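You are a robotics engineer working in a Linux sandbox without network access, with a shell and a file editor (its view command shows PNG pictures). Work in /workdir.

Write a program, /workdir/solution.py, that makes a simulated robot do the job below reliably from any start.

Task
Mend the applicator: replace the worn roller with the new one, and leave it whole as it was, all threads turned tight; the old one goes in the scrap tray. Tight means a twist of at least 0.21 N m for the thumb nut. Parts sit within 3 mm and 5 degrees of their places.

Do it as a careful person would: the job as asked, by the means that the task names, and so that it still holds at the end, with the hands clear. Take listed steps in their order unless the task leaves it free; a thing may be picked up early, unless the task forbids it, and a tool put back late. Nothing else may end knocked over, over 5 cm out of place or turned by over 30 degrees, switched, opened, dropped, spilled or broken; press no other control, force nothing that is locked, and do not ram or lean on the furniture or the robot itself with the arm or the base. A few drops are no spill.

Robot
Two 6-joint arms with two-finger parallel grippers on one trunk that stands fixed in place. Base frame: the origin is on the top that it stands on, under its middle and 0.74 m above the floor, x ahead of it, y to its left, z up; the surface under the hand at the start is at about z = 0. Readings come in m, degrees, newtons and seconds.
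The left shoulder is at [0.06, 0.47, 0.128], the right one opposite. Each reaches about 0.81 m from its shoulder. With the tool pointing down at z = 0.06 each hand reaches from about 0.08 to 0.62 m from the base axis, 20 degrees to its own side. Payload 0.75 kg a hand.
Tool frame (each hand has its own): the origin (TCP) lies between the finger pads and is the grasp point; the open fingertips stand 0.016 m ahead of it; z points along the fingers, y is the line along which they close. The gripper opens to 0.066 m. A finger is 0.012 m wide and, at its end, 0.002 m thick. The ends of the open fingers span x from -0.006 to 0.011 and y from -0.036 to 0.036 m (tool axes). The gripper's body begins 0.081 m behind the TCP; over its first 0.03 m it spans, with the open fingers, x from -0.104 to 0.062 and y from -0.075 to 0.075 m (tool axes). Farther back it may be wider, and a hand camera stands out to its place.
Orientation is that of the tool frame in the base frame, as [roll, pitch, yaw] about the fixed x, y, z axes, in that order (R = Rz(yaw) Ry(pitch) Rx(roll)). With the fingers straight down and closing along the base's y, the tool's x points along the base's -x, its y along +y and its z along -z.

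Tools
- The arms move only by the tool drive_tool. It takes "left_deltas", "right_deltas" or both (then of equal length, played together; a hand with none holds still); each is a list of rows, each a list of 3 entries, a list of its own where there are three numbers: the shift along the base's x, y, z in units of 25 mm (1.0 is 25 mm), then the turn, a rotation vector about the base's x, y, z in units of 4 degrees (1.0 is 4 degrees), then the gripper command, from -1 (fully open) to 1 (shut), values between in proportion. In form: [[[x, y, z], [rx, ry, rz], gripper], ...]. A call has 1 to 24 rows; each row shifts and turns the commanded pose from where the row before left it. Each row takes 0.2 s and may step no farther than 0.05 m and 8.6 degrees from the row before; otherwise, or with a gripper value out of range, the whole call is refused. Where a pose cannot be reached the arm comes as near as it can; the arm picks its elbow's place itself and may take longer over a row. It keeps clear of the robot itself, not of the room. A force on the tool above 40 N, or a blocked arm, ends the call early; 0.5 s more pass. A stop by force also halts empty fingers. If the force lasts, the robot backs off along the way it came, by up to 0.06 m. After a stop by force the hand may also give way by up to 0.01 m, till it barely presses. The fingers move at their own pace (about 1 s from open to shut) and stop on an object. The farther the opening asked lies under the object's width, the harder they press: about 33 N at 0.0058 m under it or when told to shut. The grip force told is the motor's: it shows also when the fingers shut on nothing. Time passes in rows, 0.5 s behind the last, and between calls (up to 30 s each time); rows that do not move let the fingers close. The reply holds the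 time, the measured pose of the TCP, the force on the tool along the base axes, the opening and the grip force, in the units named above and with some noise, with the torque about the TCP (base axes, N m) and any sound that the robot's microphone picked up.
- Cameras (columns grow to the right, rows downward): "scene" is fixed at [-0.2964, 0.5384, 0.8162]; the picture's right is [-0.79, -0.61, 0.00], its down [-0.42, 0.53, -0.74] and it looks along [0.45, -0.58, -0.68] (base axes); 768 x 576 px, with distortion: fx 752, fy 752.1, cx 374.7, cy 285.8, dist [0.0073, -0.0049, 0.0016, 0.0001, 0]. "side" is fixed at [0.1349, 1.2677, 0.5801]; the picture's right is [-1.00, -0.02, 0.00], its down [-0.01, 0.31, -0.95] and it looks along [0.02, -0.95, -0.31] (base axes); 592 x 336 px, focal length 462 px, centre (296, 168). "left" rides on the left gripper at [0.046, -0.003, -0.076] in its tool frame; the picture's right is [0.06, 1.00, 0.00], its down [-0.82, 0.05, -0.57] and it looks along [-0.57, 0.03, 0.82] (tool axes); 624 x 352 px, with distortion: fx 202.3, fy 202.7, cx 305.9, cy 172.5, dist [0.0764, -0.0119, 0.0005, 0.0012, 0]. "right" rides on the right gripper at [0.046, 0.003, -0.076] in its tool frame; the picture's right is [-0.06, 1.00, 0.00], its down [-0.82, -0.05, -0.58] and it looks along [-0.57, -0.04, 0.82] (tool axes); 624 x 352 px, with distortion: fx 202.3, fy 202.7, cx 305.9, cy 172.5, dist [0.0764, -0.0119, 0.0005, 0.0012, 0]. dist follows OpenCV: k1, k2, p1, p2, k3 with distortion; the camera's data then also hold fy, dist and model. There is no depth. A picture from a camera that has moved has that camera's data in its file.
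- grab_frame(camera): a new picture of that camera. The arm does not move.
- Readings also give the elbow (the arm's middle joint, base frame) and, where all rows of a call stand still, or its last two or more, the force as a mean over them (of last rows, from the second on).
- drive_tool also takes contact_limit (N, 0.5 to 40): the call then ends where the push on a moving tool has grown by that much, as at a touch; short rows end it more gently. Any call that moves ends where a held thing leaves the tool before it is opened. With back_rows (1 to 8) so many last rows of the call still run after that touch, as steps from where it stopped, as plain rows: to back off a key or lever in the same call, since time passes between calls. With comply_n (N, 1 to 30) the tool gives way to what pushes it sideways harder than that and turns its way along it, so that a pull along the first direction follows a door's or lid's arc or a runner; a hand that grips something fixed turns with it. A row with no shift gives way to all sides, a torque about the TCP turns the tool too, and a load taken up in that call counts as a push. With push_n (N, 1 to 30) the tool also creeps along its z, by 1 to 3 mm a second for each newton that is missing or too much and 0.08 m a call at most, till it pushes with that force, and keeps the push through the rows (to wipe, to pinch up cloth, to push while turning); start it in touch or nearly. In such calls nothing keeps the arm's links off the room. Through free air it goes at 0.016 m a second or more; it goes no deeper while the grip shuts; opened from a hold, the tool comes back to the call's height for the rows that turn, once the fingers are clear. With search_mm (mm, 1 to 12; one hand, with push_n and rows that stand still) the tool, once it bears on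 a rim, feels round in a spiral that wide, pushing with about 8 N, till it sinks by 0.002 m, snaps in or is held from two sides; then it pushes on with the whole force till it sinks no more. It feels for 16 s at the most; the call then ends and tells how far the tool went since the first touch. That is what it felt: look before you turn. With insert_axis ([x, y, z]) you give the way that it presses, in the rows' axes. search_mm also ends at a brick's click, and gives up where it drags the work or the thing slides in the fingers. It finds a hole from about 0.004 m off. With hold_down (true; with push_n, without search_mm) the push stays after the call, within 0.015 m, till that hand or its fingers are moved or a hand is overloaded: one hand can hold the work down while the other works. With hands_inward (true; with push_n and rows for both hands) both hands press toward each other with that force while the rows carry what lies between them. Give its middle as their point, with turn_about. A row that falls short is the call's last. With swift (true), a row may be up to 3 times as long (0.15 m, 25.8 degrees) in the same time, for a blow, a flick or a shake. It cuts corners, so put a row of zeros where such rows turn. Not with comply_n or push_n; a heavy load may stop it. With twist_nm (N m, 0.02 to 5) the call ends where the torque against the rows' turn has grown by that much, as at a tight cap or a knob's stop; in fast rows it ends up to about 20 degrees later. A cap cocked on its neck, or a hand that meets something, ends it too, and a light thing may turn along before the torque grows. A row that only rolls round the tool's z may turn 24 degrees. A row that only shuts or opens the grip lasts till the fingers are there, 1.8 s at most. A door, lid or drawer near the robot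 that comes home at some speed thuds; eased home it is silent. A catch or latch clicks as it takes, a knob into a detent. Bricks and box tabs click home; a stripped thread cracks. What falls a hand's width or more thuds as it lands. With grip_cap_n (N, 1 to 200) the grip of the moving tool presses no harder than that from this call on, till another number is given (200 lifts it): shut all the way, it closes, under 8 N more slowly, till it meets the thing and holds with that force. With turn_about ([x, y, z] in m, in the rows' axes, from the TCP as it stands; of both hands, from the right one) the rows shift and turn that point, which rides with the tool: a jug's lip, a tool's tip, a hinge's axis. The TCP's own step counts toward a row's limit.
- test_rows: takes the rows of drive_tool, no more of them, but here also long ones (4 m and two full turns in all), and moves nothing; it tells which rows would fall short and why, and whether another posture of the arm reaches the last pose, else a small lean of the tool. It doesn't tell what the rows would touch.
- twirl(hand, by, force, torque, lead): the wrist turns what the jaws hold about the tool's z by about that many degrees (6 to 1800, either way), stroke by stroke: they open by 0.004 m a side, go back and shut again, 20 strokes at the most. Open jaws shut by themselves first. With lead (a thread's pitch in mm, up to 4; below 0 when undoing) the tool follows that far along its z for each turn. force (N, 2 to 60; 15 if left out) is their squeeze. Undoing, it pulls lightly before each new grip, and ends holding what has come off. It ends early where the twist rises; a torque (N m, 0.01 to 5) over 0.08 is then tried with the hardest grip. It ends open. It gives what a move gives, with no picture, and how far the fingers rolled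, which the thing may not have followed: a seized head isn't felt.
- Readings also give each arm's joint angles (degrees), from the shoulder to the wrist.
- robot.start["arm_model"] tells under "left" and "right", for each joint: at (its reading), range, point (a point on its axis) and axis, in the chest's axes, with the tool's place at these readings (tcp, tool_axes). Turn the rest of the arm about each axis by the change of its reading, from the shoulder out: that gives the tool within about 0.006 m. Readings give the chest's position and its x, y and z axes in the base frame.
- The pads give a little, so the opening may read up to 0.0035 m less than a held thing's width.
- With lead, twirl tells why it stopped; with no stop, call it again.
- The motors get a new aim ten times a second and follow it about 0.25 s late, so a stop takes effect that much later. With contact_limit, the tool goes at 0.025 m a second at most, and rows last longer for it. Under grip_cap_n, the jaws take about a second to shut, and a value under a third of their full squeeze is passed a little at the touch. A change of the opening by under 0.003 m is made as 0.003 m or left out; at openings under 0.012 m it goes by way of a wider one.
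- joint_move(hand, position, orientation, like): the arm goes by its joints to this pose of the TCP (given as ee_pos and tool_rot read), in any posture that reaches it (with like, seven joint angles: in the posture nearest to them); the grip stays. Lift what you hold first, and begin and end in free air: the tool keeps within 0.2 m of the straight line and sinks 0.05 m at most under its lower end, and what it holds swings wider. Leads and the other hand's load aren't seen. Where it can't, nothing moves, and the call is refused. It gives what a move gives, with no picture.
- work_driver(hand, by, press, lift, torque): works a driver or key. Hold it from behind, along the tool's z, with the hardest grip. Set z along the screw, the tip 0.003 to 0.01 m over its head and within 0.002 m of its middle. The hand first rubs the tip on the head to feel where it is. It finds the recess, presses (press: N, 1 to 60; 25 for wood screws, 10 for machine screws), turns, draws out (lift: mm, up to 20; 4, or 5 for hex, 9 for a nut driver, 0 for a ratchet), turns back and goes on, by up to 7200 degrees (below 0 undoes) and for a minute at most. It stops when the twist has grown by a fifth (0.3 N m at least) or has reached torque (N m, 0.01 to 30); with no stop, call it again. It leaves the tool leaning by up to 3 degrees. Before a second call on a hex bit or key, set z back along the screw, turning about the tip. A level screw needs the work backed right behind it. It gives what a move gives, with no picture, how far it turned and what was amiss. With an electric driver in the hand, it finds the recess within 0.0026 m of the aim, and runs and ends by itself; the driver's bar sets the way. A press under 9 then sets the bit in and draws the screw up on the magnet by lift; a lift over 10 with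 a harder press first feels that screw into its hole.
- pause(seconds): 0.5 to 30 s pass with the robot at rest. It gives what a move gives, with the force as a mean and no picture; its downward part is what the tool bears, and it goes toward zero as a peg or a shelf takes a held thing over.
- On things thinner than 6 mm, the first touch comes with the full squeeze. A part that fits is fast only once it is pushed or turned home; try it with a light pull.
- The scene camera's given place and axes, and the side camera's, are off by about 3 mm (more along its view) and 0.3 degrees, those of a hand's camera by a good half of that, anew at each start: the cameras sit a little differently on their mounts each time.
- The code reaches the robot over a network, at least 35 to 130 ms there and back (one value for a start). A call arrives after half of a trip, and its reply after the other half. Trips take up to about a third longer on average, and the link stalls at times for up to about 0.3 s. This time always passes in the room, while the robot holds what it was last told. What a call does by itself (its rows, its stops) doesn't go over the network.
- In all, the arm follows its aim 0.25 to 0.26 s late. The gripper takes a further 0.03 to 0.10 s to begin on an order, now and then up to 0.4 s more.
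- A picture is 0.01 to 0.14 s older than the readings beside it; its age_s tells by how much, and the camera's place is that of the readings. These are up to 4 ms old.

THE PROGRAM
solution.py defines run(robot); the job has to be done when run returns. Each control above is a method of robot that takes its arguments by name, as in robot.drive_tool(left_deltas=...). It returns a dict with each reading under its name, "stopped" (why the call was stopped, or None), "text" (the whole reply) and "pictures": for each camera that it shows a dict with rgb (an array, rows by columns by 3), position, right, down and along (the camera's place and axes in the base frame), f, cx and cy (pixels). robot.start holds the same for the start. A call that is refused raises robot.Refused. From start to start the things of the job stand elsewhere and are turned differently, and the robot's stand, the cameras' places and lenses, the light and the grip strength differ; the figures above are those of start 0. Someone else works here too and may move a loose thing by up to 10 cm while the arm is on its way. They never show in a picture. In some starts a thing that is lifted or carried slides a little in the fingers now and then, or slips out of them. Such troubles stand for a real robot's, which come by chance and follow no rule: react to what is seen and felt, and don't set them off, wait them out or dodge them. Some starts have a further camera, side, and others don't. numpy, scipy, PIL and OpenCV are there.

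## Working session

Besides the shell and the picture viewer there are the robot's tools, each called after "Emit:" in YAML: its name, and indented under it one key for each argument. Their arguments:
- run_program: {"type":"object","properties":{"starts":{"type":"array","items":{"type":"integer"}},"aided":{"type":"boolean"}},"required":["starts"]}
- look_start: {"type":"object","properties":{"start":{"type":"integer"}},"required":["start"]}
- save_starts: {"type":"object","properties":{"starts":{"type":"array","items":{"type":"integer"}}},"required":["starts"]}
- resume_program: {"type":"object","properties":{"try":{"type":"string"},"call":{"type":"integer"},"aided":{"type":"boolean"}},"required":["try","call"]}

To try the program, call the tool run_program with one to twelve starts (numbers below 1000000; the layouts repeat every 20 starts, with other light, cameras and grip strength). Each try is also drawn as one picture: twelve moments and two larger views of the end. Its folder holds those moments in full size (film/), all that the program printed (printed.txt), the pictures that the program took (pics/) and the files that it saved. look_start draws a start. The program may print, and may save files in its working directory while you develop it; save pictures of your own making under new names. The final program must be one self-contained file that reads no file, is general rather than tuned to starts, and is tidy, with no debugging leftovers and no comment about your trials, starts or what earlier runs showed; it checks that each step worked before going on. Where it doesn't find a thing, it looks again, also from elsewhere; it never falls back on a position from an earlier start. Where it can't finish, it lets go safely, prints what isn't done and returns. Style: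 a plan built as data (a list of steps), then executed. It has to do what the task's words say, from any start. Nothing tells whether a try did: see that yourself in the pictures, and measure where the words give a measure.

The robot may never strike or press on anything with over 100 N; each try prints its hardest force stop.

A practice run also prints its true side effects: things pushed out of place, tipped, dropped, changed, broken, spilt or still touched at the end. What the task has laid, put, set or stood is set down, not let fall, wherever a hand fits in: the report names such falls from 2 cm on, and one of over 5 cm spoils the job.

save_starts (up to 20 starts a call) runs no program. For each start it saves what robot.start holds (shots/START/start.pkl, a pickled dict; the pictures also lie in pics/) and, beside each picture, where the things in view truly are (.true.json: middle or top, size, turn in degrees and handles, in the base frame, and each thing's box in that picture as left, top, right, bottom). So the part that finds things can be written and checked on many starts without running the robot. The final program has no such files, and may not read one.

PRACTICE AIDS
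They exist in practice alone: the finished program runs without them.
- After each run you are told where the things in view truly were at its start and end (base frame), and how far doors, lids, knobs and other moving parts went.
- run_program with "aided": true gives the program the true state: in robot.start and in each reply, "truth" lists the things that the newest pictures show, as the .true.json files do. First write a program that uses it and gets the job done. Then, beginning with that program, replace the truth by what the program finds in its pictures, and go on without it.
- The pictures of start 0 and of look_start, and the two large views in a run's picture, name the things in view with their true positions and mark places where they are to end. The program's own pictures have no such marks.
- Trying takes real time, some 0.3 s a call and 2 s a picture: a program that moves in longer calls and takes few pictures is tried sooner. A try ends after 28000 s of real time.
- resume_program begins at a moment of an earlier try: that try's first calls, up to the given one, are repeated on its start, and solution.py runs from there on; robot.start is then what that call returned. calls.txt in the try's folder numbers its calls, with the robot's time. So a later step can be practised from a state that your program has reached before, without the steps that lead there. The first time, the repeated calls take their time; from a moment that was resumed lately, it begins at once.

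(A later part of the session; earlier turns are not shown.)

```bash
cd /workdir && cat src/g_job.py
```

```text
# ---------------------------------------------------------------- the job

WRIST_END = 165.0       # the last joint turns from here to the opposite angle in one stroke
NUT_HOLD, STROKE_OPENING = NUT.holds[0], 0.045
SEATED_TWIST, TIGHT_TWIST = 0.12, 0.42      # N m; the latter leaves a margin for the wrist's friction
AIM_OFFSETS = [(0, 0), (0, 0), (1, 0), (-1, 0), (0, 1), (0, -1)]    # mm, for one attempt after another
TRIES, MOST_SEARCHES = 16, 4


class Job(Mover):
    """The steps of the repair.  Each can be begun again after trouble."""

    def survey(self):
        for hand in self.hands:
            hand.swing(hand.home)
        if not any(self.bench.frame or self.bench.find_applicator(view) for view in self.tour()):
            raise Trouble("the applicator is nowhere to be seen")
        for view in [self.overview()] + [self.look(hand) for hand in self.hands]:
            for part in self.bench.parts.values():
                if part.state == LOST:
                    self.bench.hunt(view, part)

    def lay_aside(self, part):
        if part.state == SEATED and part.kind is NUT:
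            self.unscrew(part)
        if not part.stands_on_table():
            self.park(self.holder(part) or self.pick_up(part, part.seat), part.seat)

    def inspect_rollers(self, worn):
        hand = self.nearer_hand(worn.middle())
        self.travel(hand, fingers_down(worn.seat[:3, 3] + 0.13 * UP, yaw_of(worn.seat) + 90))
        view = self.look(hand)
        self.bench.tell_rollers_apart(view)
        self.verify(view, worn)

    def scrap(self, part, tray):
        place = upright(tray.pose[:3, 3] + TRAY_FLOOR * UP)
        if part.state == LOOSE and lies_in(part, tray) and not (part.fell and self.best_grip(part, place)):
            return
        hand = self.bring(part, place)
        view, place = self.hover_over(hand, place, 0.075)
        self.verify(view, tray)
        place[:3, 3] = tray.pose[:3, 3] + TRAY_FLOOR * UP
        hand.settle(raised(place @ inverse(hand.held), 0.075))
        self.set_down(hand, place, place)
        if not lies_in(part, tray):
            raise Trouble(f"the {part.name} is not in the tray")

    # -- fitting parts onto pins and studs

    def line_up(self, hand, place, offset):
        """Bring the load just over its pin or stud, by eye; the tool's pose with the load at the place."""
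        part = hand.load
        place = pose(np.r_[offset, 0] * 1e-3) @ place
        height, lever = entry_height(part) + 0.006, 0.0 if part.kind.round else STUD_Y
        for tried in range(5):
            if not hand.holds_squarely():
                raise Trouble(f"the {part.name} has shifted in the fingers")
            goal = raised(place @ inverse(hand.held), height)
            miss = hand.miss(goal)
            if np.hypot(*miss[3:5]) > 1.5 or np.hypot(*miss[:2]) > 0.003:
                hand.creep(raised(hand.tool, max(miss[2] + 0.005, 0.0)))
                hand.follow([raised(goal, 0.015)])
            elif tried and max(np.hypot(*miss[:2]), abs(np.radians(miss[5])) * lever) < 0.0007:
                break
            if abs(hand.miss(goal)[2]) > 0.0025:
                hand.creep(goal)
            else:
                hand.align(goal, 0.0005, lever)
            self.look(hand)
        return place @ inverse(hand.held)

    def slide_on(self, part):
        """Slide a roller or the plate down its pins to its seat."""
        if part.state != SEATED:
            hand = self.bring(part, part.seat)
            place = self.hover_over(hand, part.seat, entry_height(part) + 0.02)[1]
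            for offset in AIM_OFFSETS:
                hand.creep(raised(self.line_up(hand, place, offset), -0.001), stride=0.005 if part.kind is PLATE else 0.008)
                if part.pose[2, 3] - place[2, 3] < 0.0025:
                    self.release(hand, SEATED, place)
                    break
            else:
                raise Trouble(f"the {part.name} does not go on")
        if not part.is_on_seat():
            part.state = LOOSE
            raise Trouble(f"the {part.name} is not on its seat")

    # -- the thumb nuts

    def over_nut(self, hand, nut, wrist):
        """The tool's pose on a nut that is on its stud, with the last joint at an angle."""
        return hand.wound(fingers_down((*nut.seat[:2, 3], nut.pose[2, 3] + NUT_HOLD.pose[2, 3]), yaw_of(hand.tool)), wrist)

    def reach_nut(self, hand, nut, wrist):
        hand.opening = NUT_HOLD.opening
        self.travel(hand, raised(self.over_nut(hand, nut, wrist), 0.035))
        self.look(hand)
        hand.follow([raised(self.over_nut(hand, nut, wrist), 0.022)])
        self.verify(self.look(hand), nut)
        if not hand.creep(self.over_nut(hand, nut, wrist)):
            raise Trouble(f"the fingers met something on their way to the {nut.name}")
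        self.look(hand)

    def grip_nut(self, hand, nut, wrist):
        """Wind the open hand back to an angle of the last joint, well above the plate, and shut it on the nut."""
        if abs(hand.angles[5] - wrist) > 10:
            hand.set_opening(STROKE_OPENING)
            hand.follow([raised(self.over_nut(hand, nut, hand.angles[5]), 0.012)])
            hand.roll(hand.angles[5] - wrist)
            hand.creep(self.over_nut(hand, nut, hand.angles[5]))
        hand.align(self.over_nut(hand, nut, hand.angles[5]), 0.0015)
        hand.set_opening(SHUT)
        if not hand.grips(nut):
            raise Trouble(f"the fingers missed the {nut.name}")

    def turn_nut(self, hand, nut, angle, **options):
        """Turn the gripped nut, anticlockwise from above, and follow its thread."""
        before, lead = hand.angles[5], THREAD_PITCH / 360
        height = hand.miss(self.over_nut(hand, nut, before))[2]
        hand.roll(angle, rise=lead * angle + np.clip(height, -0.0015, 0.0015), **options)
        lift = np.clip(nut.pose[2, 3] + lead * (before - hand.angles[5]), NUT_SEAT, STUD_TOP) - nut.pose[2, 3]
        nut.pose = raised(nut.pose, lift)

    def comes_off(self, hand):
        """Pull lightly at the gripped nut; if its thread holds, give way again."""
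        height, force, pulled = hand.tool[2, 3], hand.force[2], 0.0
        for step in (0.006, 0.004, 0.004, 0.004):
            hand.drive([np.r_[0, 0, step, 0, 0, 0], STILL])
            pulled += step
            if hand.tool[2, 3] - height > 0.005:
                return True
            if force - hand.force[2] > 18:
                break
        hand.drive([np.r_[0, 0, -pulled, 0, 0, 0]])
        return False

    def unscrew(self, nut):
        hand = self.nearer_hand(nut.middle())
        self.reach_nut(hand, nut, WRIST_END)
        for _ in range(14):
            self.grip_nut(hand, nut, WRIST_END)
            self.turn_nut(hand, nut, 2 * WRIST_END)
            held = inverse(hand.tool) @ pose(np.r_[hand.tool[:2, 3], nut.pose[2, 3]], nut.pose[:3, :3])
            if STUD_TOP - nut.pose[2, 3] < 0.003 and self.comes_off(hand):
                nut.pose = hand.tool @ held
                hand.take(nut)
                return
        raise Trouble(f"the {nut.name} does not come off")

    def start_nut(self, nut):
        """Set a nut on its stud and turn it till its thread holds."""
        hand = self.bring(nut, nut.seat)
        tool = hand.wound(nut.seat @ inverse(hand.held), -WRIST_END)
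        place = tool @ hand.held
        self.travel(hand, raised(tool, entry_height(nut) + 0.02))
        self.look(hand)
        for offset in AIM_OFFSETS:
            hand.creep(raised(self.line_up(hand, place, offset), entry_height(nut) + 0.0015), stride=0.003, limit=5.0)
            hand.drive([STILL] * 6, push_n=4)
            hand.roll(-2 * WRIST_END, push_n=4)
            if not self.comes_off(hand):
                hand.load, nut.state = None, SEATED
                nut.pose = raised(nut.seat, entry_height(nut) - THREAD_PITCH)
                return
            hand.roll(hand.angles[5] + WRIST_END, rise=0.004)
        raise Trouble(f"the thread of the {nut.name} does not take")

    def nip_up(self, hand, nut):
        """Turn a nut that meets resistance in small steps; True once it is tight."""
        start, twists = hand.tool, [0.0]
        while hand.angles[5] < WRIST_END and apart(hand.tool, start) < 0.002 and len(twists) < 26:
            hand.roll(-3.0)
            twists.append(hand.twist)
            if min(twists[-2:]) > TIGHT_TWIST - 0.04 and twists[-1] > TIGHT_TWIST:
                return True
        return False

    def screw_on(self, nut):
        if nut.state != SEATED:
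            self.start_nut(nut)
        hand = self.nearer_hand(nut.middle())
        if apart(hand.tool, self.over_nut(hand, nut, 0.0)) > 0.008:
            self.reach_nut(hand, nut, -WRIST_END)
        for _ in range(14):
            self.grip_nut(hand, nut, -WRIST_END)
            near_seat = nut.pose[2, 3] - NUT_SEAT < 0.003
            self.turn_nut(hand, nut, -2 * WRIST_END, pace=15.0 if near_seat else 23.9, twist_nm=SEATED_TWIST)
            if hand.stopped and self.nip_up(hand, nut):
                break
        else:
            raise Trouble(f"the {nut.name} does not get tight")
        hand.roll(4.0)
        hand.set_opening(NUT_HOLD.opening)
        hand.follow([raised(hand.tool, 0.03)], pace=0.015)
        self.verify(self.look(hand), nut)
        if nut.pose[2, 3] - NUT_SEAT > 0.0035:
            raise Trouble(f"the {nut.name} is stiff before it reaches the plate")

    def finish(self, worn, tray):
        view = self.overview()
        for part in (tray, worn):
            if not self.bench.confirm(view, part):
                self.verify(self.look_over(part.middle(), 0), part)
        self.scrap(worn, tray)
        for hand in self.hands:
            self.go_home(hand)

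    # -- running the plan

    def attempt(self, step):
        """Do a step, beginning again after trouble.  False if it can't be done."""
        parts = [self.bench.parts[name] for name in step.parts]
        for tried in range(TRIES):
            if tried % (TRIES // 2) == 0:
                for hand in self.hands:
                    hand.dead_ends = []
            try:
                if tried:
                    self.recover()
                for hand in self.hands:
                    if hand.load and hand.load not in parts:
                        self.park(hand, hand.load.seat)
                for part in parts + list(self.bench.parts.values()):
                    if part.state == LOST and (part in parts or not part.searches):
                        self.locate(part)
                step.action(self, *parts)
                return True
            except (Trouble, self.robot.Refused) as trouble:
                print(f"Trouble in the step to {step.what}: {trouble}")
            if any(part.searches >= MOST_SEARCHES for part in parts):
                break
        return False

    def withdraw(self):
        """Put down what the hands hold, on a free place or else on what lies below, and take them away."""
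        for hand in sorted(self.hands, key=lambda hand: hand.load is None):
            with suppress(Trouble, self.robot.Refused):
                self.recover()
                if hand.load:
                    self.park(hand, hand.load.seat)
            with suppress(Trouble, self.robot.Refused):
                if hand.load:
                    hand.creep(raised(hand.tool, -hand.load.pose[2, 3]), stride=0.005)
                    hand.let_go(LOST)
                self.go_home(hand)


def lies_in(part, tray):
    return bool((np.abs(carry(inverse(tray.pose), part.middle())) < (0.045, 0.05, 0.04)).all())


@dataclass
class Step:
    what: str
    action: callable
    parts: tuple = ()


PLAN = [
    Step("find the applicator", Job.survey),
    Step("unscrew the first thumb nut and lay it aside", Job.lay_aside, ("first nut",)),
    Step("unscrew the second thumb nut and lay it aside", Job.lay_aside, ("second nut",)),
    Step("lift the side plate off and lay it aside", Job.lay_aside, ("side plate",)),
    Step("make sure which roller is the worn one", Job.inspect_rollers, ("worn roller",)),
    Step("put the worn roller in the scrap tray", Job.scrap, ("worn roller", "scrap tray")),
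    Step("slide the new roller onto the free pin", Job.slide_on, ("new roller",)),
    Step("put the side plate back", Job.slide_on, ("side plate",)),
    Step("screw the first thumb nut on tight", Job.screw_on, ("first nut",)),
    Step("screw the second thumb nut on tight", Job.screw_on, ("second nut",)),
    Step("take the hands clear and check the result", Job.finish, ("worn roller", "scrap tray")),
]


def run(robot):
    job = Job(robot)
    for number, step in enumerate(PLAN):
        if not job.attempt(step):
            job.withdraw()
            print("Not done: " + "; ".join(left.what for left in PLAN[number:]) + ".")
            return
    print("The applicator is mended, and the worn roller is in the scrap tray.")
```

```bash
cd /workdir && cat src/b2_model.py; cat drop.py; cat dev.py
```

```text
# ---------------------------------------------------------------- what the things look like

TINTS = {   # brightness, warmth and greenness relative to the table, and the spread of each
    "table": ((-0.05, 0.0, 0.0), (0.3, 0.022, 0.013)),
    "board": ((-0.85, -0.068, -0.017), (0.25, 0.028, 0.015)),
    "grey": ((-0.25, -0.076, -0.02), (0.35, 0.028, 0.015)),
    "dark": ((-1.25, -0.055, -0.017), (0.45, 0.035, 0.015)),
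    "hole": ((-2.0, -0.08, -0.02), (0.7, 0.15, 0.04)),
    "blue": ((-0.55, -0.31, -0.063), (0.5, 0.08, 0.022)),
    "yellow": ((-0.3, 0.21, 0.083), (0.3, 0.06, 0.03)),
    "orange": ((-0.65, 0.44, -0.05), (0.5, 0.075, 0.025)),
    "white": ((0.2, -0.02, -0.019), (0.3, 0.05, 0.018)),
    "steel": ((-0.6, -0.07, -0.02), (0.7, 0.04, 0.018)),
    "brass": ((-1.0, 0.27, 0.048), (0.5, 0.09, 0.025)),
    "brown": ((-1.3, 0.135, 0.004), (0.5, 0.055, 0.02)),
    "red": ((-0.85, 0.31, -0.17), (0.45, 0.1, 0.05)),
}
TINT_NUMBER = {name: number for number, name in enumerate(TINTS)}
TINT_MEAN, TINT_SPREAD = np.array(list(TINTS.values()), np.float32).transpose(1, 0, 2)
SHADE_WEIGHT = np.array([1.0, 4.0, 4.0], np.float32)
EDGE_NOISE = 0.7    # pixels
GOOD_MATCH = 0.35   # least product of the shares of outline and of colour that must be as modelled
FAIR_MATCH = 0.55   # the same, for a picture from which a part shows poorly
CLEAR_MATCH = 0.75  # from this product on there is no doubt

STUD_Y, PIN_Y = 0.115, 0.06             # from the middle of the applicator, along its row of pins
ROLLER_SEAT, PLATE_SEAT, NUT_SEAT = 0.019, 0.078, 0.088
PIN_TOP, STUD_TOP = 0.086, 0.096
THREAD_PITCH = 0.00125
# A hold is good for fitting a part, for standing it up, only for moving it, or only for sliding it along.
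USES = PLAIN, RIGHTING, SHIFTING, DRAGGING = range(4)
LEANING_HOLDS = [(20, 0.002), (45, 0.003), (90, 0.0), (70, 0.0), (90, 0.006), (90, 0.011), (135, 0.0095)]
# degrees, and how much farther back the fingers stay


@dataclass
class Hold:
    """A way to take a part."""
    pose: np.ndarray        # of the part, in the tool frame
    opening: float          # of the fingers round it
    use: int = PLAIN
    cost: float = 0.0


@dataclass(eq=False)
class Kind:
    """A sort of thing: its solids, with the origin under its middle, and how it is held."""
    solids: list
    tint: str               # the colour by which it is sought
    size: tuple
    round: bool = False
    grip: float = 0.0       # how high over its foot the pads squeeze it
    depth: float = 0.0      # how far ahead of the tool point that is
    most_lean: float = 0.0  # how far the tool may lean from its axis when it is fitted
    most_offset: float = 0.02   # and how far beside the fingers its middle may then lie

    @property
    def middle(self):
        return self.size[2] / 2 * UP

    @cached_property
    def skin(self):
        """Evenly spread points on its surface, with their outward directions and tints."""
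        rows = np.array([(*row, TINT_NUMBER[solid.tint]) for solid in self.solids for row in solid.skin(self.size[0] / 9)])
        rows = rows[Body(self.solids, pose()).distance(rows[:, :3] + 5e-6 * rows[:, 3:6]) > 0]
        return rows[:, :3], rows[:, 3:6], rows[:, 6].astype(int)

    def footprint(self):
        """Points along its foot; discs of its own width around them cover the foot."""
        run = (self.size[1] - self.size[0]) / 2 + (0.0 if self.round else 0.008)
        return np.linspace(-run, run, 1 + int(run / 0.008))[:, None] * (0, 1, 0)

    def width(self, held):
        """How wide it is between the fingers when it has this pose in the tool frame."""
        return self.size[np.abs(held[1, :3]).argmax()]

    def opening(self, held, margin=0.022):
        return min(FULL_OPENING, self.width(held) + margin)

    @cached_property
    def holds(self):
        """All the ways to take it, the plainest first."""
        def way(use, cost, point=(0, 0, self.grip), yaw=90, lean=0, back=0.0, sideways=0):
            tool = pose(point, turn([0, sideways, 0])) @ fingers_down((0, 0, 0), yaw) @ pose(axes=turn([0, lean, 0]))
            return inverse(tool @ pose((0, 0, -self.depth - back))), use, cost

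        if self.round:
            ways = [way(PLAIN, 0.0), way(SHIFTING, 0.01, self.middle, sideways=90)]
            ways += [way(RIGHTING if lean < 50 else SHIFTING, lean * 5e-5 + back / 2, lean=sign * lean, back=back)
                     for lean, back in LEANING_HOLDS for sign in (1, -1)]
        else:
            ways = []
            for yaw, along in product((90, -90), (0.0, 0.04, -0.04, 0.08, -0.08, 0.11, -0.11)):
                ways += [way(RIGHTING if along or lean else PLAIN, abs(along) / 10 + abs(lean) * 1e-4,
                             (0, along, self.grip), yaw, lean, abs(lean) * 1e-4) for lean in (0, 20, -20)]
                ways.append(way(RIGHTING, 0.005 + abs(along) / 10, (0.007, along, self.grip), yaw, sideways=90))
        holds = [Hold(held, self.opening(held, margin), use, cost + extra)
                 for held, use, cost in ways for margin, extra in ((0.022, 0.0), (0.01, 0.012))]
        if self.size[2] < self.size[0]:
            holds += [Hold(inverse(fingers_down((*point[:2], self.size[2] + FINGER_REACH + 0.002), 90)), SHUT,
                           DRAGGING, 1 + abs(point[1])) for point in self.footprint()[::4]]
        return sorted(holds, key=lambda hold: hold.cost)


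def roller_kind(tint):
    solids = [Solid(tint, 0.002, 0.054, radius=0.02095), Solid("white", 0.0, 0.056, radius=0.0106),
              *[mark("hole", height, (0.0, 0.0), 0.0056) for height in (0.0, 0.056)]]
    return Kind(solids, tint, (0.042, 0.042, 0.056), round=True, grip=0.044, most_lean=30.0)


ROLLER, WORN_ROLLER = roller_kind("orange"), roller_kind("brown")
NUT = Kind([Solid("dark", 0.0, 0.006, radius=0.009, sharp=False), Solid("dark", 0.006, 0.018, radius=0.0152),
            *[mark("hole", height, (0.0, 0.0), 0.004) for height in (0.0, 0.018)]], "dark", (0.031, 0.031, 0.018), round=True,
           grip=0.012, depth=0.0085, most_lean=4.0, most_offset=0.002)
PLATE = Kind([block("blue", 0.0, 0.01, (-0.02, 0.02), (-0.135, 0.135)),
              *[mark("hole", 0.01, (0.0, y), 0.0056) for y in (-PIN_Y, 0.0, PIN_Y)],
              *[mark("hole", 0.01, (0.0, y), 0.0046, sharp=False) for y in (-STUD_Y, STUD_Y)]],
             "blue", (0.04, 0.27, 0.01), grip=0.005, depth=0.0118, most_lean=15.0)
TRAY_FLOOR = 0.004
TRAY = Kind([Solid("red", 0.001, TRAY_FLOOR, corners=octagon(0.056, 0.061, 0.006), sharp=False),
             block("white", TRAY_FLOOR, TRAY_FLOOR + 2e-4, (-0.013, 0.013), (-0.0445, 0.0445)),
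             *ring("red", 0.001, 0.035, octagon(0.0585, 0.0637, 0.007), octagon(0.055, 0.06, 0.006))],
            "red", (0.12, 0.13, 0.035))
FRAME = [
    block("board", 0.0, 0.012, (-0.0443, 0.1446), (-0.1594, 0.1594)),
    block("board", 0.0, 0.0045, (0.0186, 0.0421), (-0.1819, 0.1819)),
    block("yellow", 0.012, 0.0122, (-0.0424, -0.028), (-0.0752, 0.0752)),
    Solid("grey", 0.012, 0.0167, corners=np.array(
        [(-0.0247, -0.139), (0.031, -0.139), (0.135, -0.0749), (0.135, 0.0202), (0.0605, 0.139), (-0.0247, 0.139)])),
    Solid("blue", 0.0167, 0.0216, (0.0881, -0.028), 0.0438),
    Solid("blue", 0.0216, 0.063, (0.0881, -0.028), 0.0356),
    Solid("dark", 0.063, 0.0738, (0.0881, -0.028), 0.0107),
    Solid("brass", ROLLER_SEAT, ROLLER_SEAT + 0.056, (0.0, 0.0), 0.0105, sharp=False),
    *[Solid("steel", 0.0167, PLATE_SEAT, (0.0, y), 0.008, sharp=False) for y in (-STUD_Y, STUD_Y)],
    *[Solid("steel", PLATE_SEAT, STUD_TOP, (0.0, y), 0.004, sharp=False) for y in (-STUD_Y, STUD_Y)],
    *[Solid("steel", 0.0167, PIN_TOP, (0.0, y), 0.005, sharp=False) for y in (-PIN_Y, 0.0, PIN_Y)],
]

TRUNK = [Solid("grey", 0.0, 0.04, radius=0.047, sharp=False), Solid("dark", 0.04, 0.075, radius=0.04, sharp=False),
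         Solid("dark", 0.075, 0.7, radius=0.022, sharp=False)]
ARM_BASE = [Solid("dark", 0.0, 0.015, radius=0.1, sharp=False), Solid("dark", 0.015, 0.16, radius=0.055, sharp=False),
            block("dark", 0.0, 0.05, (-0.19, -0.05), (-0.06, 0.06), sharp=False)]

# The outline of the finger on the tool's +y side, with y counted from its pad; its second to
# fourth sides are exact, the rest only covers what the finger hides.
FINGER = np.array([(0.022, 0.09, -0.043), (0.0168, 0.024, -0.0305), (0.0084, 0.0, 0.016), (-0.002, 0.0, 0.016),
                   (-0.0288, 0.0075, -0.058), (-0.029, 0.2, -0.06)])
FINGER_REACH = 0.016    # from the tool point to the fingertips
FULL_OPENING, SHUT = 0.066, 0.0


def gripper_points(opening):
    """Points on the fingers and the gripper's body, in the tool frame."""
    fingers = [(x, side * (opening / 2 + y), FINGER_REACH - rise)
               for rise in (0.0, 0.006, 0.013, 0.021, 0.03, 0.042, 0.056, 0.075) for side in (-1, 1)
               for x in np.linspace(-0.006 - 0.33 * rise, 0.011 + 0.15 * rise, 3) for y in (0.0, 0.003 + 0.42 * rise)]
    body = [(x, y, -0.081) for x in np.linspace(-0.104, 0.062, 9) for y in np.linspace(-0.075, 0.075, 7)]
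    rear = list(product((-0.104, -0.02, 0.062), (-0.075, 0.0, 0.075), (-0.111, -0.145)))
    wrist = list(product((-0.035, 0.035), (-0.035, 0.035), (-0.18, -0.22)))
    return np.array(fingers + body + rear + wrist)
"""dev only: induced drops."""
import dev, lib, os, numpy as np, time, traceback, builtins
from lib import *
from dev import say
class Dropper:
    """wraps the real robot; opens the fingers in mid-carry when armed"""
    def __init__(s,r,seed): s.r=r; s.Refused=r.Refused; s.start=r.start; s.armed=0; s.rng=np.random.default_rng(seed)
    def __getattr__(s,k): return getattr(s.r,k)
    def drive_tool(s,**k):
        key=[x for x in k if 'deltas' in x][0]; rows=k[key]; side=key.split('_')[0]
        h=[h for h in dev.JOB.hands if h.side==side][0]
        if s.armed and h.load and len(k)==1 and len(rows)>=4 and sum(np.hypot(*r[0][:2]) for r in rows)>2:
            s.armed-=1
            if s.armed==0:
                n=int(s.rng.integers(1,len(rows)-1)); g=1-2*min(.066,h.load.kind.width(h.held)+.012)/.066
                rows=[list(r) for r in rows[:n+2]]
                for r in rows[n:]: r[2]=g
                s.r.drive_tool(**{key:rows}); r=s.r.drive_tool(**{key:[[[0,0,0],[0,0,0],1]]})
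                r=dict(s.r.joint_move(hand=side,position=r[side+'_ee_pos'],orientation=r[side+'_tool_rot'],like=r[side+'_joint angles'])); r['stopped']='DROP '+h.load.name
                return r
        return s.r.drive_tool(**k)
def errand(job,part):
    hand=job.bring(part,part.seat); job.hover_over(hand,part.seat,entry_height(part)+.02); job.park(hand,part.seat)
def tell(job):
    job.overview(); t=dev.R.truth; t=t['things'] if isinstance(t,dict) else t
    return [(x['name'][:6],dev.mm(x['centre']).round().astype(int).tolist(),x['tilt']) for x in t if x['name'] in('side plate','thumb nut','roller','worn roller') and (x['tilt']>3)]
def run(robot,count=10,budget=1100,names=('first nut','second nut','side plate','side plate','side plate','new roller','new roller','new roller','worn roller')):
    seed=int(os.getcwd().split('start')[-1].split('_')[0]); D=Dropper(robot,seed)
    if not dev.run(D,last=4,save=False): return
    job=dev.JOB; P=job.bench.parts; dead=set()
    job.attempt(Step('pre',Job.lay_aside,('worn roller',)))
    dev.LOUD[0]=False
    for i in range(count):
        alive=[n for n in names if n not in dead]
        if not alive or dev.CLOCK[0]>budget: break
        name=str(D.rng.choice(alive)); D.armed=int(D.rng.integers(1,3)); n0=dev.R.n; t0=dev.CLOCK[0]; c0=time.process_time()
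        say('=== drop',name); dev.TROUBLES.clear()
        try:
            ok=job.attempt(Step('x',errand,(name,)))
            if not ok:
                dead.add(name); D.armed=0; job.withdraw()
                for k in [k for k,p in P.items() if p.state==LOST]: dead.add(k); del P[k]
        except Exception:
            say(traceback.format_exc()); traceback.print_exc(limit=-2,file=__import__('sys').stdout); return
        builtins.print(f"{'ok' if ok else 'FAIL'} {name} {n0}-{dev.R.n} t{dev.CLOCK[0]-t0:.0f} cpu{time.process_time()-c0:.0f} tr{len(dev.TROUBLES)}",flush=True)
"""dev only: runs lib's plan with logging, truth comparison and checkpoints."""
import pickle, sys, time, traceback, numpy as np
import lib, harness
from lib import *
np.set_printoptions(suppress=True,linewidth=220,precision=1)
R=None; JOB=None; VERB=1
def mm(x):
    x=np.asarray(x,float); return (x*1e3).round(1) if len(x)<6 else (x/MM_DEGREES).round(2)
OUT=[None]; CLOCK=[0]; LOUD=[True]; TROUBLES=[]
def say(*a,loud=False):
    CLOCK[0]=R.last.get('clock',CLOCK[0]); line=f"[{R.n} {CLOCK[0]:.0f}] "+' '.join(str(x) for x in a)
    if OUT[0] is None: OUT[0]=open('log.txt','w')
    print(line,file=OUT[0],flush=True)
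    if loud and LOUD[0]: print(line[:130],flush=True)
    if 'T:' in line: TROUBLES.append(line)
lib.__all__=[k for k in vars(lib) if not k.startswith('_')]
lib.print=lambda *a:say(*[str(x).replace('Trouble in the step to','T:') for x in a],loud=True)
def bname(b): return getattr(b,'name',None) or ('frame' if b.solids is FRAME else 'trunk' if b.solids is TRUNK else 'base')
def case(kind,view,part,others,**k):
    with open('cases.pkl','ab') as f: pickle.dump(dict(n=R.n,pic=R.picn,kind=kind,name=part.name,state=part.state,pose=None if part.pose is None else part.pose.copy(),camera=view.camera.copy(),unsteady=view.unsteady,
        hidden=cv2.imencode('.png',(view.clear<1).astype(np.uint8))[1],others=[(bname(b),b.pose.copy()) for b in others],**k),f)
NAMES={'first nut':'thumb nut','second nut':'thumb nut','new roller':'roller','sound roller':'roller'}
SHIFT=[np.zeros(3)]
def truth(part):
    t=R.truth
    if not t: return ''
    t=t['things'] if isinstance(t,dict) else t
    c=[x for x in t if 'centre' in x and x['name']==NAMES.get(part.name,part.name)]
    if not c or part.pose is None: return ''
    mid=carry(part.pose,(0,0,part.kind.size[2]/2))-SHIFT[0]
    x=min(c,key=lambda x:np.linalg.norm(mid-x['centre']))
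    return f"| true {mm(x['centre']).round().astype(int)} d {mm(mid-x['centre'])} tilt {tilt_of(part.pose):.1f}/{x['tilt']}"+(f" yaw {yaw_of(part.pose):.2f}/{x['yaw']}" if not part.kind.round else f" yaw {x['yaw']}")
def wrap_(cls,name,after=None,before=None):
    f=getattr(cls,name)
    if hasattr(f,'orig'): return
    def g(self,*a,**k):
        b=before(self,*a,**k) if before else None
        r=f(self,*a,**k)
        if after: after(self,r,b,*a,**k)
        return r
    g.orig=f; setattr(cls,name,g)
LAST={}
def hs(h): return f"{h.side[0]} tool {mm(h.tool[:3,3])} yaw {yaw_of(h.tool):.0f} lean {180-tilt_of(h.tool):.1f} q6 {h.angles[5]:.0f} lag {mm(gap(h.command,h.reading)[:3])} w {h.width} F {h.force} T {h.twist}"
def patch():
    wrap_(View,'fit',lambda s,r,b,*a,**k:LAST.update(fit=r))
    wrap_(View,'agreement',lambda s,r,b,*a,**k:LAST.update(ag=r))
    fs=lambda:f"{LAST['fit'].edges} {LAST['fit'].share:.2f}"
    wrap_(Hand,'sight',lambda s,r,b,*a:say('  sight',s.side[0],r,fs(),'jump',mm(gap(s.tool,b))),lambda s,*a:s.tool)
    wrap_(Hand,'see_load',lambda s,r,b,*a:say('  load',s.load_seen,fs(),f"ag {LAST['ag']:.2f}",'foot',mm(s.held[:3,3]),'axis',(s.held[:2,2]*57.3).round(1),'d',mm(gap(s.held,b)),truth(s.load)),lambda s,v,o:case('load',v,s.load,o,tool=s.tool) or s.held)
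    wrap_(Bench,'confirm',lambda s,r,b,v,p,**k:say('  confirm',p.name,r,fs(),f"ag {LAST['ag']:.2f}",'at',mm(p.pose[:3,3]),'d',mm(gap(p.pose,b)),truth(p)),lambda s,v,p,**k:case('confirm',v,p,s.bodies(p),truth=R.truth) or p.pose)
    wrap_(Bench,'hunt',lambda s,r,b,v,p:say('  hunt',p.name,round(r,2),*((p.state,mm(p.pose[:3,3])) if r else ()),truth(p)),lambda s,v,p:case('hunt',v,p,s.bodies(p),seat=p.seat,truth=R.truth))
    wrap_(Bench,'is_bare',lambda s,r,b,v,k,p:say('  bare',r,mm(p[:3,3]),round(yaw_of(p))))
    def found(s,r,b,v):
        if r and R.truth:
            t=R.truth['things'] if isinstance(R.truth,dict) else R.truth
            x=[x for x in t if x['name']=='side plate']
            if x: SHIFT[0]=np.r_[s.frame.pose[:2,3]-x[0]['centre'][:2],0]
        say('  applicator',r,*((mm(s.frame.pose[:3,3]),round(yaw_of(s.frame.pose),2),'shift',mm(SHIFT[0])) if r else ()))
    wrap_(Bench,'find_applicator',found)
    wrap_(Hand,'creep',lambda s,r,b,g,**k:say('  creep',r,R.n-b,'miss',mm(s.miss(g)),hs(s)),lambda s,*a,**k:R.n)
    wrap_(Hand,'align',lambda s,r,b,g,*a,**k:R.n>b and VERB>0 and say('  align',R.n-b,'miss',mm(s.miss(g))),lambda s,*a,**k:R.n)
    wrap_(Hand,'take',lambda s,r,b,p:say('  take',p.name,'foot',mm(s.held[:3,3]),'axis',(s.held[:2,2]*57.3).round(1),hs(s)))
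    wrap_(Mover,'travel',lambda s,r,b,h,g:say(' travel','miss',mm(gap(g,h.tool)),hs(h)))
    wrap_(Job,'turn_nut',lambda s,r,b,h,n,*a,**k:say('  turn',f"nut z {n.pose[2,3]*1e3:.1f}",hs(h),'STOP' if h.stopped else ''))
    wrap_(Job,'comes_off',lambda s,r,b,h:say('  pull',r,R.n-b,hs(h)),lambda s,h:R.n)
    def nip(s,r,b,h,n):
        say('  nip',r,[R.log[i].get(h.side+'_wrist_torque')[2] for i in range(b,R.n+1)],hs(h))
    wrap_(Job,'nip_up',nip,lambda s,*a:R.n)
    wrap_(Mover,'make_room',None,lambda s,p:say(' make_room',p.name))
    wrap_(Mover,'drag',None,lambda s,h,p:say(' drag',p.name))
    wrap_(Mover,'reach_for',None,lambda s,p,h,o,t:say(' reach_for',p.name,h.side[0],'use',o.use,'cost',round(o.cost,4),'open',round(o.opening,3),'lean',round(180-tilt_of(t)),'askew',round(57.3*t[2,1]),'tilt',round(tilt_of(p.pose))))
    wrap_(Mover,'stopover',lambda s,r,b,h,p:say(' stopover',r and (mm(r[1][:3,3]).tolist(),round(yaw_of(r[1])),round(tilt_of(r[0]))),f'cpu {time.process_time()-b:.1f}'),lambda *a:time.process_time())
    wrap_(Hand,'can_follow',lambda s,r,b,g:r or say('  shut',s.side[0],mm(g[-1][:3,3]),round(yaw_of(g[-1])),round(180-tilt_of(g[-1])),R.last['text'][:150]))
    wrap_(Hand,'swing',None,lambda s,g:say(' swing',s.side))
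    wrap_(Mover,'recover',None,lambda s:say(' recover'))
    def drove(s,r,b,steps,**k):
        if VERB>1: say('    drive',len(steps),mm(np.sum(steps,0)),k or '',hs(s))
    wrap_(Hand,'drive',drove)
class Proxy(harness.Proxy):
    def save(s,e):
        s.__dict__.setdefault('log',{})[s.n]={k:v for k,v in e[2].items() if k!='pictures'} if isinstance(e[2],dict) else {}
        if isinstance(e[2],dict):
            x=[l for l in e[2]['text'].split('\n') if 'sound' in l.lower() or 'heard' in l.lower()]
            if s.n and (x or (e[2].get('stopped') and 'torque grew' not in e[2]['stopped'])): say("!!",e[2].get('stopped'),x,loud=True)
            if e[2].get('pictures'): s.__dict__['picn']=s.n
        if s.f:
            pickle.dump((s.n,)+e,s.f); s.f.flush()
def checkpoint(job,i):
    job.robot=None
    for h in job.hands: h.robot=None
    pickle.dump((job,i,R.n,SHIFT[0]),open(f'ck{i}.pkl','wb'))
    job.robot=R
    for h in job.hands: h.robot=R
def restore(path):
    job,i,n,SHIFT[0]=pickle.load(open(path,'rb')); R.n=n; job.robot=R
    for h in job.hands: h.robot=R
    kinds={'first nut':NUT,'second nut':NUT,'side plate':PLATE,'worn roller':WORN_ROLLER,'sound roller':ROLLER,'new roller':ROLLER,'scrap tray':TRAY}
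    for p in job.bench.parts.values(): p.kind=kinds[p.name]; p.solids=p.kind.solids
    if job.bench.frame: job.bench.frame.solids=FRAME
    return job,i
def run(robot,ck=None,last=99,verb=1,save=True,hook=None):
    global R,JOB,VERB
    VERB=verb; R=Proxy(robot); patch(); t0=time.process_time()
    job,first=restore(ck) if ck else (Job(R),0); JOB=job
    try:
        for i,step in list(enumerate(PLAN))[first:last+1]:
            if save: checkpoint(job,i)
            say(f'=== {i} {step.what} (cpu {time.process_time()-t0:.0f})')
            if hook: hook(job,i)
            if not job.attempt(step):
                say('GAVE UP',loud=True); job.withdraw(); return False
        if save: checkpoint(job,i+1)
        say(f'DONE cpu {time.process_time()-t0:.0f}',loud=True); return True
    except Exception:
        say(traceback.format_exc()); traceback.print_exc(limit=-2,file=sys.stdout); return False
def log(run):
    return {e[0]:e[1:] for e in harness.load(run)}
```

```bash
cd /workdir && cat src/c_view.py | sed -n 1,280p
```

```text
# ---------------------------------------------------------------- pictures

class Lens:
    """Maps between points in a camera's own frame and its pixels."""

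    def __init__(self, picture):
        self.focal = np.array([picture["f"], picture.get("fy", picture["f"])])
        self.middle = np.array([picture["cx"], picture["cy"]]) - 0.5
        self.bend = np.asarray(picture.get("dist", np.zeros(5)), float)
        self.size = np.array(picture["rgb"].shape[1::-1])

    def distort(self, flat):
        k1, k2, p1, p2 = self.bend[:4]
        x, y = flat[..., 0], flat[..., 1]
        r2 = np.minimum(x * x + y * y, 4.5)
        gain = 1 + k1 * r2 + k2 * r2 * r2
        return np.stack([x * gain + 2 * p1 * x * y + p2 * (r2 + 2 * x * x),
                         y * gain + 2 * p2 * x * y + p1 * (r2 + 2 * y * y)], -1)

    def project(self, points):
        flat = np.clip(points[..., :2] / np.maximum(points[..., 2:], 1e-4), -8, 8)
        return self.distort(flat) * self.focal + self.middle

    def rays(self, pixels):
        goal = (np.asarray(pixels, float) - self.middle) / self.focal
        flat = goal.copy()
        for _ in range(8):
            flat += 0.9 * (goal - self.distort(flat))
        return unit(np.concatenate([flat, np.ones_like(flat[..., :1])], -1))


def stated_pose(picture):
    axes = np.array([picture["right"], picture["down"], picture["along"]], float).T
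    return pose(picture["position"], Rotation.from_matrix(axes).as_matrix())


def sample(image, pixels):
    """The image's values at pixels of any array shape, interpolated."""
    flat = np.asarray(pixels, np.float32).reshape(-1, 2)
    padded = np.resize(flat, (len(flat) // 1024 + 1, 1024, 2))
    values = cv2.remap(image, padded, None, cv2.INTER_LINEAR, borderMode=cv2.BORDER_REPLICATE)
    return values.reshape(-1, *image.shape[2:])[:len(flat)].reshape(pixels.shape[:-1] + image.shape[2:])


def shades(colours):
    """Brightness, warmth and greenness of colours that are given relative to the table's."""
    red, green, blue = np.moveaxis(np.asarray(colours, np.float32), -1, 0)
    total = red + green + blue + 0.15
    return np.stack([np.log(total / 3.15), (red - blue) / total, (green - (red + blue) / 2) / total], -1)


def likeness(shade, tints):
    """From 0 to 1, how well shades match the numbered tints."""
    return np.exp(-0.5 * (((shade - TINT_MEAN[tints]) / TINT_SPREAD[tints]) ** 2).sum(-1))


@dataclass
class Fit:
    """How well a picture bears out a fitted pose."""
    edges: int = 0          # outline points that were found
    share: float = 0.0      # their share of those that should show
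    doubt: np.ndarray = field(default_factory=lambda: np.eye(6) * 1e6)     # covariance of the step


class View:
    """One picture, with the best known pose of its camera, which may be off by unsteady degrees."""

    def __init__(self, picture, camera, hidden=None, unsteady=0.0):
        self.lens, self.camera, self.unsteady = Lens(picture), camera, unsteady
        self.rgb = picture["rgb"].astype(np.float32)
        self.clear = np.ones(self.rgb.shape[:2], np.float32) if hidden is None else 1 - hidden.astype(np.float32)
        self.clear[[0, -2, -1]] = self.clear[:, [0, -2, -1]] = 0
        self.rgb /= self.table_colour()
        self.shade = shades(cv2.GaussianBlur(self.rgb, (0, 0), 0.6))

    def table_colour(self):
        """The commonest light, sandy colour where the camera looks at the table."""
        pixels = np.mgrid[2:self.lens.size[0]:5, 2:self.lens.size[1]:5].reshape(2, -1).T
        spots = self.on_level(pixels, 0.0)
        colours = sample(cv2.blur(self.rgb, (3, 3)), pixels) + 1
        warmth = (colours[:, 0] + colours[:, 1]) / 2 / colours[:, 2]
        sandy = (warmth > 1.04) & (warmth < 1.7) & (colours[:, 0] < 1.4 * colours[:, 1])
        sandy &= (sample(self.clear, pixels) > 0.9) & (np.abs(spots[:, :2] - (0.17, 0.0)) < (0.24, 0.55)).all(1)
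        colours = np.log(colours[sandy] if sandy.sum() > 30 else colours)
        colours = colours[colours.sum(1) >= np.median(colours.sum(1))]
        middle = np.median(colours, axis=0)
        for _ in range(4):
            offset = colours - middle
            weight = np.exp(-0.5 * (offset.mean(1) / 0.15) ** 2 - 0.5 * (offset.std(1) / 0.03) ** 2) + 1e-9
            middle = weight @ colours / weight.sum()
        return np.exp(middle).astype(np.float32)

    def pixels(self, points):
        return self.lens.project(carry(inverse(self.camera), points))

    def rays(self, pixels):
        return self.lens.rays(pixels) @ self.camera[:3, :3].T

    def on_level(self, pixels, height):
        rays, eye = self.rays(pixels), self.camera[:3, 3]
        return eye + rays * ((height - eye[2]) / np.minimum(rays[..., 2:], -1e-3))

    def shows(self, pixels):
        return sample(self.clear, pixels) > 0.99

    def probe(self, points, bodies):
        """For each point the picture's shade there, the tint that the bodies would show, and whether it is in view."""
        eye, pixels = self.camera[:3, 3], self.pixels(points)
        seen = self.shows(pixels) & ((points - eye) @ self.camera[:3, 2] > 0.02)
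        tints = np.zeros(len(points), int)
        tints[seen] = cast(bodies, eye, unit(points[seen] - eye))[1]
        return sample(self.shade, pixels), tints, seen

    def agreement(self, body, others):
        """The share of the body's visible pixels that have the colours they should, unless its colour spills over."""
        pixels = self.pixels(carry(body.pose, np.mgrid[-1:2:2, -1:2:2, 0:2].reshape(3, -1).T * body.extent()))
        low, high = np.clip([pixels.min(0) - 6, pixels.max(0) + 6], 1, self.lens.size - 2)
        pitch = max(1.0, np.sqrt(np.prod(high - low) / 4000))
        grid = np.mgrid[low[0]:high[0] + 0.1:pitch, low[1]:high[1] + 0.1:pitch]
        pixels = grid.reshape(2, -1).T
        _, tints, owner = cast([body] + others, self.camera[:3, 3], self.rays(pixels))
        shade, shown = sample(self.shade, pixels), self.shows(pixels)
        right, own = likeness(shade, tints) > 0.05, (owner == 0) & shown
        beside = pitch * cv2.distanceTransform((owner != 0).astype(np.uint8).reshape(grid.shape[1:]), cv2.DIST_L2, 3).ravel()
        border = shown & (beside > 2) & (beside < 4 + 2 * pitch)
        alike = likeness(shade, TINT_NUMBER[body.solids[0].tint])
        spilt = ~right & (alike > max(0.05, 0.5 * alike[own].sum() / (own.sum() + 1)))
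        return right[own].sum() / (own.sum() + 10) * (1 - spilt[border].sum() / (border.sum() + 10))

    def evidence(self, kind, others):
        """A function that tells for many poses at once how much of the picture a thing would explain there."""
        points, normals, tints = kind.skin
        pixels = np.mgrid[:self.lens.size[0]:2, :self.lens.size[1]:2].T
        eye, shade, shape = self.camera[:3, 3], self.shade[::2, ::2], pixels.shape[:2]
        depth, expected, owner = (part.reshape(shape) for part in cast(others, eye, self.rays(pixels).reshape(-1, 3)))
        depth, expected = np.where(owner < 0, np.inf, depth + 0.01), likeness(shade, expected) ** 0.5
        own, tints = np.unique(tints, return_inverse=True)
        own = np.stack([likeness(shade, tint) ** 0.5 for tint in own])
        votes = (own / (own + expected + 0.1) - 0.45) * self.clear[::2, ::2]

        def explained(poses):
            axes = poses[:, :3, :3].transpose(0, 2, 1)
            spots = points @ axes + poses[:, None, :3, 3]
            far = np.linalg.norm(spots - eye, axis=-1)
            area = np.maximum(((eye - spots) * (normals @ axes)).sum(-1), 0) / far ** 3
            column, row = np.moveaxis(np.clip(np.rint(self.pixels(spots) / 2), 0, (shape[1] - 1, shape[0] - 1)).astype(int), -1, 0)
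            return (votes[tints, row, column] * area * (far < depth[row, column])).sum(1)

        return explained

    def outline(self, bodies, others):
        """Visible outline points of the bodies, their normals in the picture and the tints on both sides."""
        eye = self.camera[:3, 3]
        points, directions = [np.zeros((0, 3))], [np.zeros((0, 3))]
        for body in bodies:
            local_eye = carry(inverse(body.pose), eye)
            spacing = np.clip(2.5 * np.linalg.norm(local_eye) / self.lens.focal[0], 0.001, 0.003)
            for solid in body.solids:
                if solid.sharp:
                    found, along = solid.outline(local_eye, spacing)
                    points.append(carry(body.pose, found))
                    directions.append(along @ body.pose[:3, :3].T)
        points, directions = np.vstack(points), np.vstack(directions)
        pixels = self.pixels(points)
        keep = self.shows(pixels) & ((points - eye) @ self.camera[:3, 2] > 0.02)
        points, directions, pixels = points[keep], directions[keep], pixels[keep]
        normals = unit(self.pixels(points + 1e-4 * directions) - pixels)[:, ::-1] * [1, -1]
        probes = pixels + np.array([-2.0, -0.2, 0.2, 2.0])[:, None, None] * normals
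        depth, tints, _ = cast(bodies + others, eye, self.rays(probes.reshape(-1, 2)))
        depth, tints = depth.reshape(4, -1), tints.reshape(4, -1)
        keep = (tints[0] == tints[1]) & (tints[2] == tints[3]) & (tints[1] != tints[2])
        keep &= depth[1:3].max(0) > np.linalg.norm(points - eye, axis=1) - 0.002
        keep &= self.shows(probes).all(0)
        return points[keep], normals[keep], tints[0, keep], tints[3, keep]

    def edges(self, pixels, normals, before, after, reach):
        """Where along each normal the one tint gives way to the other, and how surely."""
        steps = np.arange(-reach - 2, reach + 2.01, 0.5)
        line = pixels[:, None] + steps[:, None] * normals[:, None]
        across = normals[:, None, ::-1] * [0.8, -0.8]
        colours = sum(sample(self.rgb, line + k * across) for k in (-1, 0, 1)) / 3
        slope = np.linalg.norm(colours[:, 2:] - colours[:, :-2], axis=-1)
        left, slope, right = slope[:, 2:-4], slope[:, 3:-3], slope[:, 4:-2]
        shade = shades(colours)
        first, second = shade[:, :-8], shade[:, 8:]
        before, after = before[:, None], after[:, None]
        match = np.sqrt((likeness(first, before) + 0.01) * (likeness(second, after) + 0.01))
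        change = ((second - first) * unit(SHADE_WEIGHT * (TINT_MEAN[after] - TINT_MEAN[before])) * SHADE_WEIGHT).sum(-1)
        score = match ** 0.5 * np.clip(change / 0.3, 0, 1) * slope / (slope + 0.08)
        score *= (slope >= left) & (slope > right) & self.shows(line[:, 4:-4])
        best = (score * np.exp(-0.5 * (steps[4:-4] / reach) ** 2)).argmax(1)
        at = np.arange(len(best)), best
        shift = 0.25 * (right[at] - left[at]) / np.maximum(2 * slope[at] - left[at] - right[at], 1e-6)
        return pixels + (steps[4 + best] + np.clip(shift, -0.3, 0.3))[:, None] * normals, score[at]

    def coarse(self, bodies, others, pivot, spread):
        """The step about the pivot that lays the bodies best over their colours."""
        points = self.outline(bodies, others)[0]
        if len(points) < 8:
            return np.zeros(6)
        pixels = self.pixels(points)
        low, high = np.maximum(pixels.min(0) - 14, 2), np.minimum(pixels.max(0) + 14, self.lens.size - 3)
        pitch = max(1.5, np.sqrt(np.prod(high - low) / 1500))
        pixels = np.mgrid[low[0]:high[0]:pitch, low[1]:high[1]:pitch].reshape(2, -1).T
        rays, eye = self.rays(pixels), self.camera[:3, 3]
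        depth, tints, owner = cast(bodies + others, eye, rays)
        own = (owner >= 0) & (owner < len(bodies))
        nearest = np.linalg.norm(pixels[:, None] - self.pixels(points[::3]), axis=-1)
        keep = own | (nearest.min(1) < 14)
        depth = np.where(own, depth, np.linalg.norm(points[::3] - eye, axis=1)[nearest.argmin(1)])
        local = carry(inverse(pivot), eye + rays * depth[:, None])[keep]
        kinds, tints = np.unique(tints[keep], return_inverse=True)
        maps = np.stack([likeness(self.shade, kind) ** 0.5 for kind in kinds]) + 0.02
        maps = (maps / (maps.sum(0) + 0.05) - 0.3) * self.clear
        weight = np.bincount(tints)[tints] ** -0.5
        weight /= weight.sum()
        to_camera, dice = inverse(self.camera) @ pivot, np.random.default_rng(0)
        middle, scatter = np.zeros(6), np.eye(6)
        for count in (900, 300, 300, 200, 200, 200, 200):
            draws = middle + dice.normal(size=(count, 6)) @ np.linalg.cholesky(scatter).T
            draws[0] = middle
            steps = draws * spread
            moved = local @ (to_camera[:3, :3] @ turn(steps[:, 3:])).transpose(0, 2, 1)
            spots = self.lens.project(moved + carry(to_camera, steps[:, :3])[:, None])
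            column, row = np.moveaxis(np.clip(np.rint(spots), 0, self.lens.size - 1).astype(int), -1, 0)
            score = maps[tints, row, column] @ weight - 0.003 * (draws ** 2).sum(1)
            best = draws[np.argsort(-score)[:20]]
            middle, scatter = best[:8].mean(0), 1.3 * np.cov(best.T) + 0.05 * scatter
        return middle * spread

    def fit(self, bodies, others, pivot, spread, search=True, by_camera=False):
        """Move the bodies as one, about the pivot, till their outlines lie on the picture's.

        spread tells how far off they may be, along and about the pivot's axes.  With
        by_camera the bodies stay where they are, and the camera's pose is corrected instead.
        """
        spread = np.maximum(np.asarray(spread, float), 1e-7)
        camera, places = self.camera, [body.pose for body in bodies]

        def adopt(step):
            motion = pivot @ nudge(step) @ inverse(pivot)
            if by_camera:
                self.camera = inverse(motion) @ camera
            else:
                for body, place in zip(bodies, places):
                    body.pose = motion @ place
            return np.eye(4) if by_camera else motion

        step = self.coarse(bodies, others, pivot, spread) if search else np.zeros(6)
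        to_camera, result = inverse(camera) @ pivot, Fit()
        for reach, slack in ((6, 2.0), (4, 1.0), (2.5, 0.6), (2, 0.4)):
            motion = adopt(step)
            points, normals, before, after = self.outline(bodies, others)
            if len(points) < 8:
                break
            found, score = self.edges(self.pixels(points), normals, before, after, reach)
            local, weight = carry(inverse(motion @ pivot), points), np.where(score > 0.08, score, 0.0)

            def misses(trial):
                return ((self.lens.project(carry(to_camera @ nudge(trial), local)) - found) * normals).sum(1)

            for _ in range(5):
                miss = misses(step)
                slopes = np.stack([misses(step + d) - miss for d in 1e-3 * np.diag(spread)], 1) * 1e3
                trust = weight / (1 + (miss / slack) ** 2) ** 2 / EDGE_NOISE ** 2
                sureness = slopes.T @ (slopes * trust[:, None]) + np.eye(6)
                step = step - spread * np.linalg.solve(sureness, slopes.T @ (trust * miss) + step / spread)
            good = (weight > 0) & (np.abs(misses(step)) < 1.0)
            result = Fit(int(good.sum()), good.mean(), np.linalg.inv(sureness) * np.outer(spread, spread))
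        adopt(step)
        return result
```

```bash
cd /workdir && ls runs | grep 021; cat lg.sh; for s in 62 68 70; do echo == $s; cat runs/021_start$s*/printed.txt | tail -15; done
```

```text
021_start60
021_start61
021_start62
021_start63
021_start64
021_start65
021_start66
021_start67
021_start68
021_start70
021_start72
021_start75
#!/bin/bash
# lg.sh run from to : log lines of those calls
awk -v a=$2 -v b=$3 '{n=substr($1,2)+0} n>=a && n<=b' /workdir/runs/$1/log.txt | sed -e 's/  */ /g' -e 's/\[ /[/g' -e 's/ \]/]/g' | cut -c1-${4:-200}
== 62
[191 259] DONE cpu 18
ok side plate 224-298 t84 cpu14 tr1
ok new roller 298-413 t149 cpu20 tr1
ok side plate 413-459 t54 cpu10 tr1
ok new roller 459-564 t127 cpu19 tr1
FAIL second nut 564-786 t714 cpu386 tr5
== 68
[201 295] DONE cpu 16
ok side plate 233-308 t95 cpu13 tr1
ok new roller 308-429 t177 cpu35 tr1
ok worn roller 429-511 t108 cpu16 tr1
ok worn roller 511-595 t112 cpu17 tr1
ok second nut 595-656 t100 cpu23 tr1
ok side plate 656-737 t104 cpu16 tr1
ok side plate 737-784 t59 cpu9 tr1
FAIL second nut 784-915 t221 cpu68 tr16
== 70
[216 285] DONE cpu 18
FAIL new roller 249-361 t147 cpu47 tr16
ok side plate 361-422 t74 cpu10 tr2
ok first nut 422-513 t103 cpu22 tr1
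ok side plate 513-566 t83 cpu24 tr1
ok side plate 566-666 t134 cpu28 tr3
ok first nut 666-822 t180 cpu28 tr2
ok second nut 822-918 t109 cpu22 tr1
```

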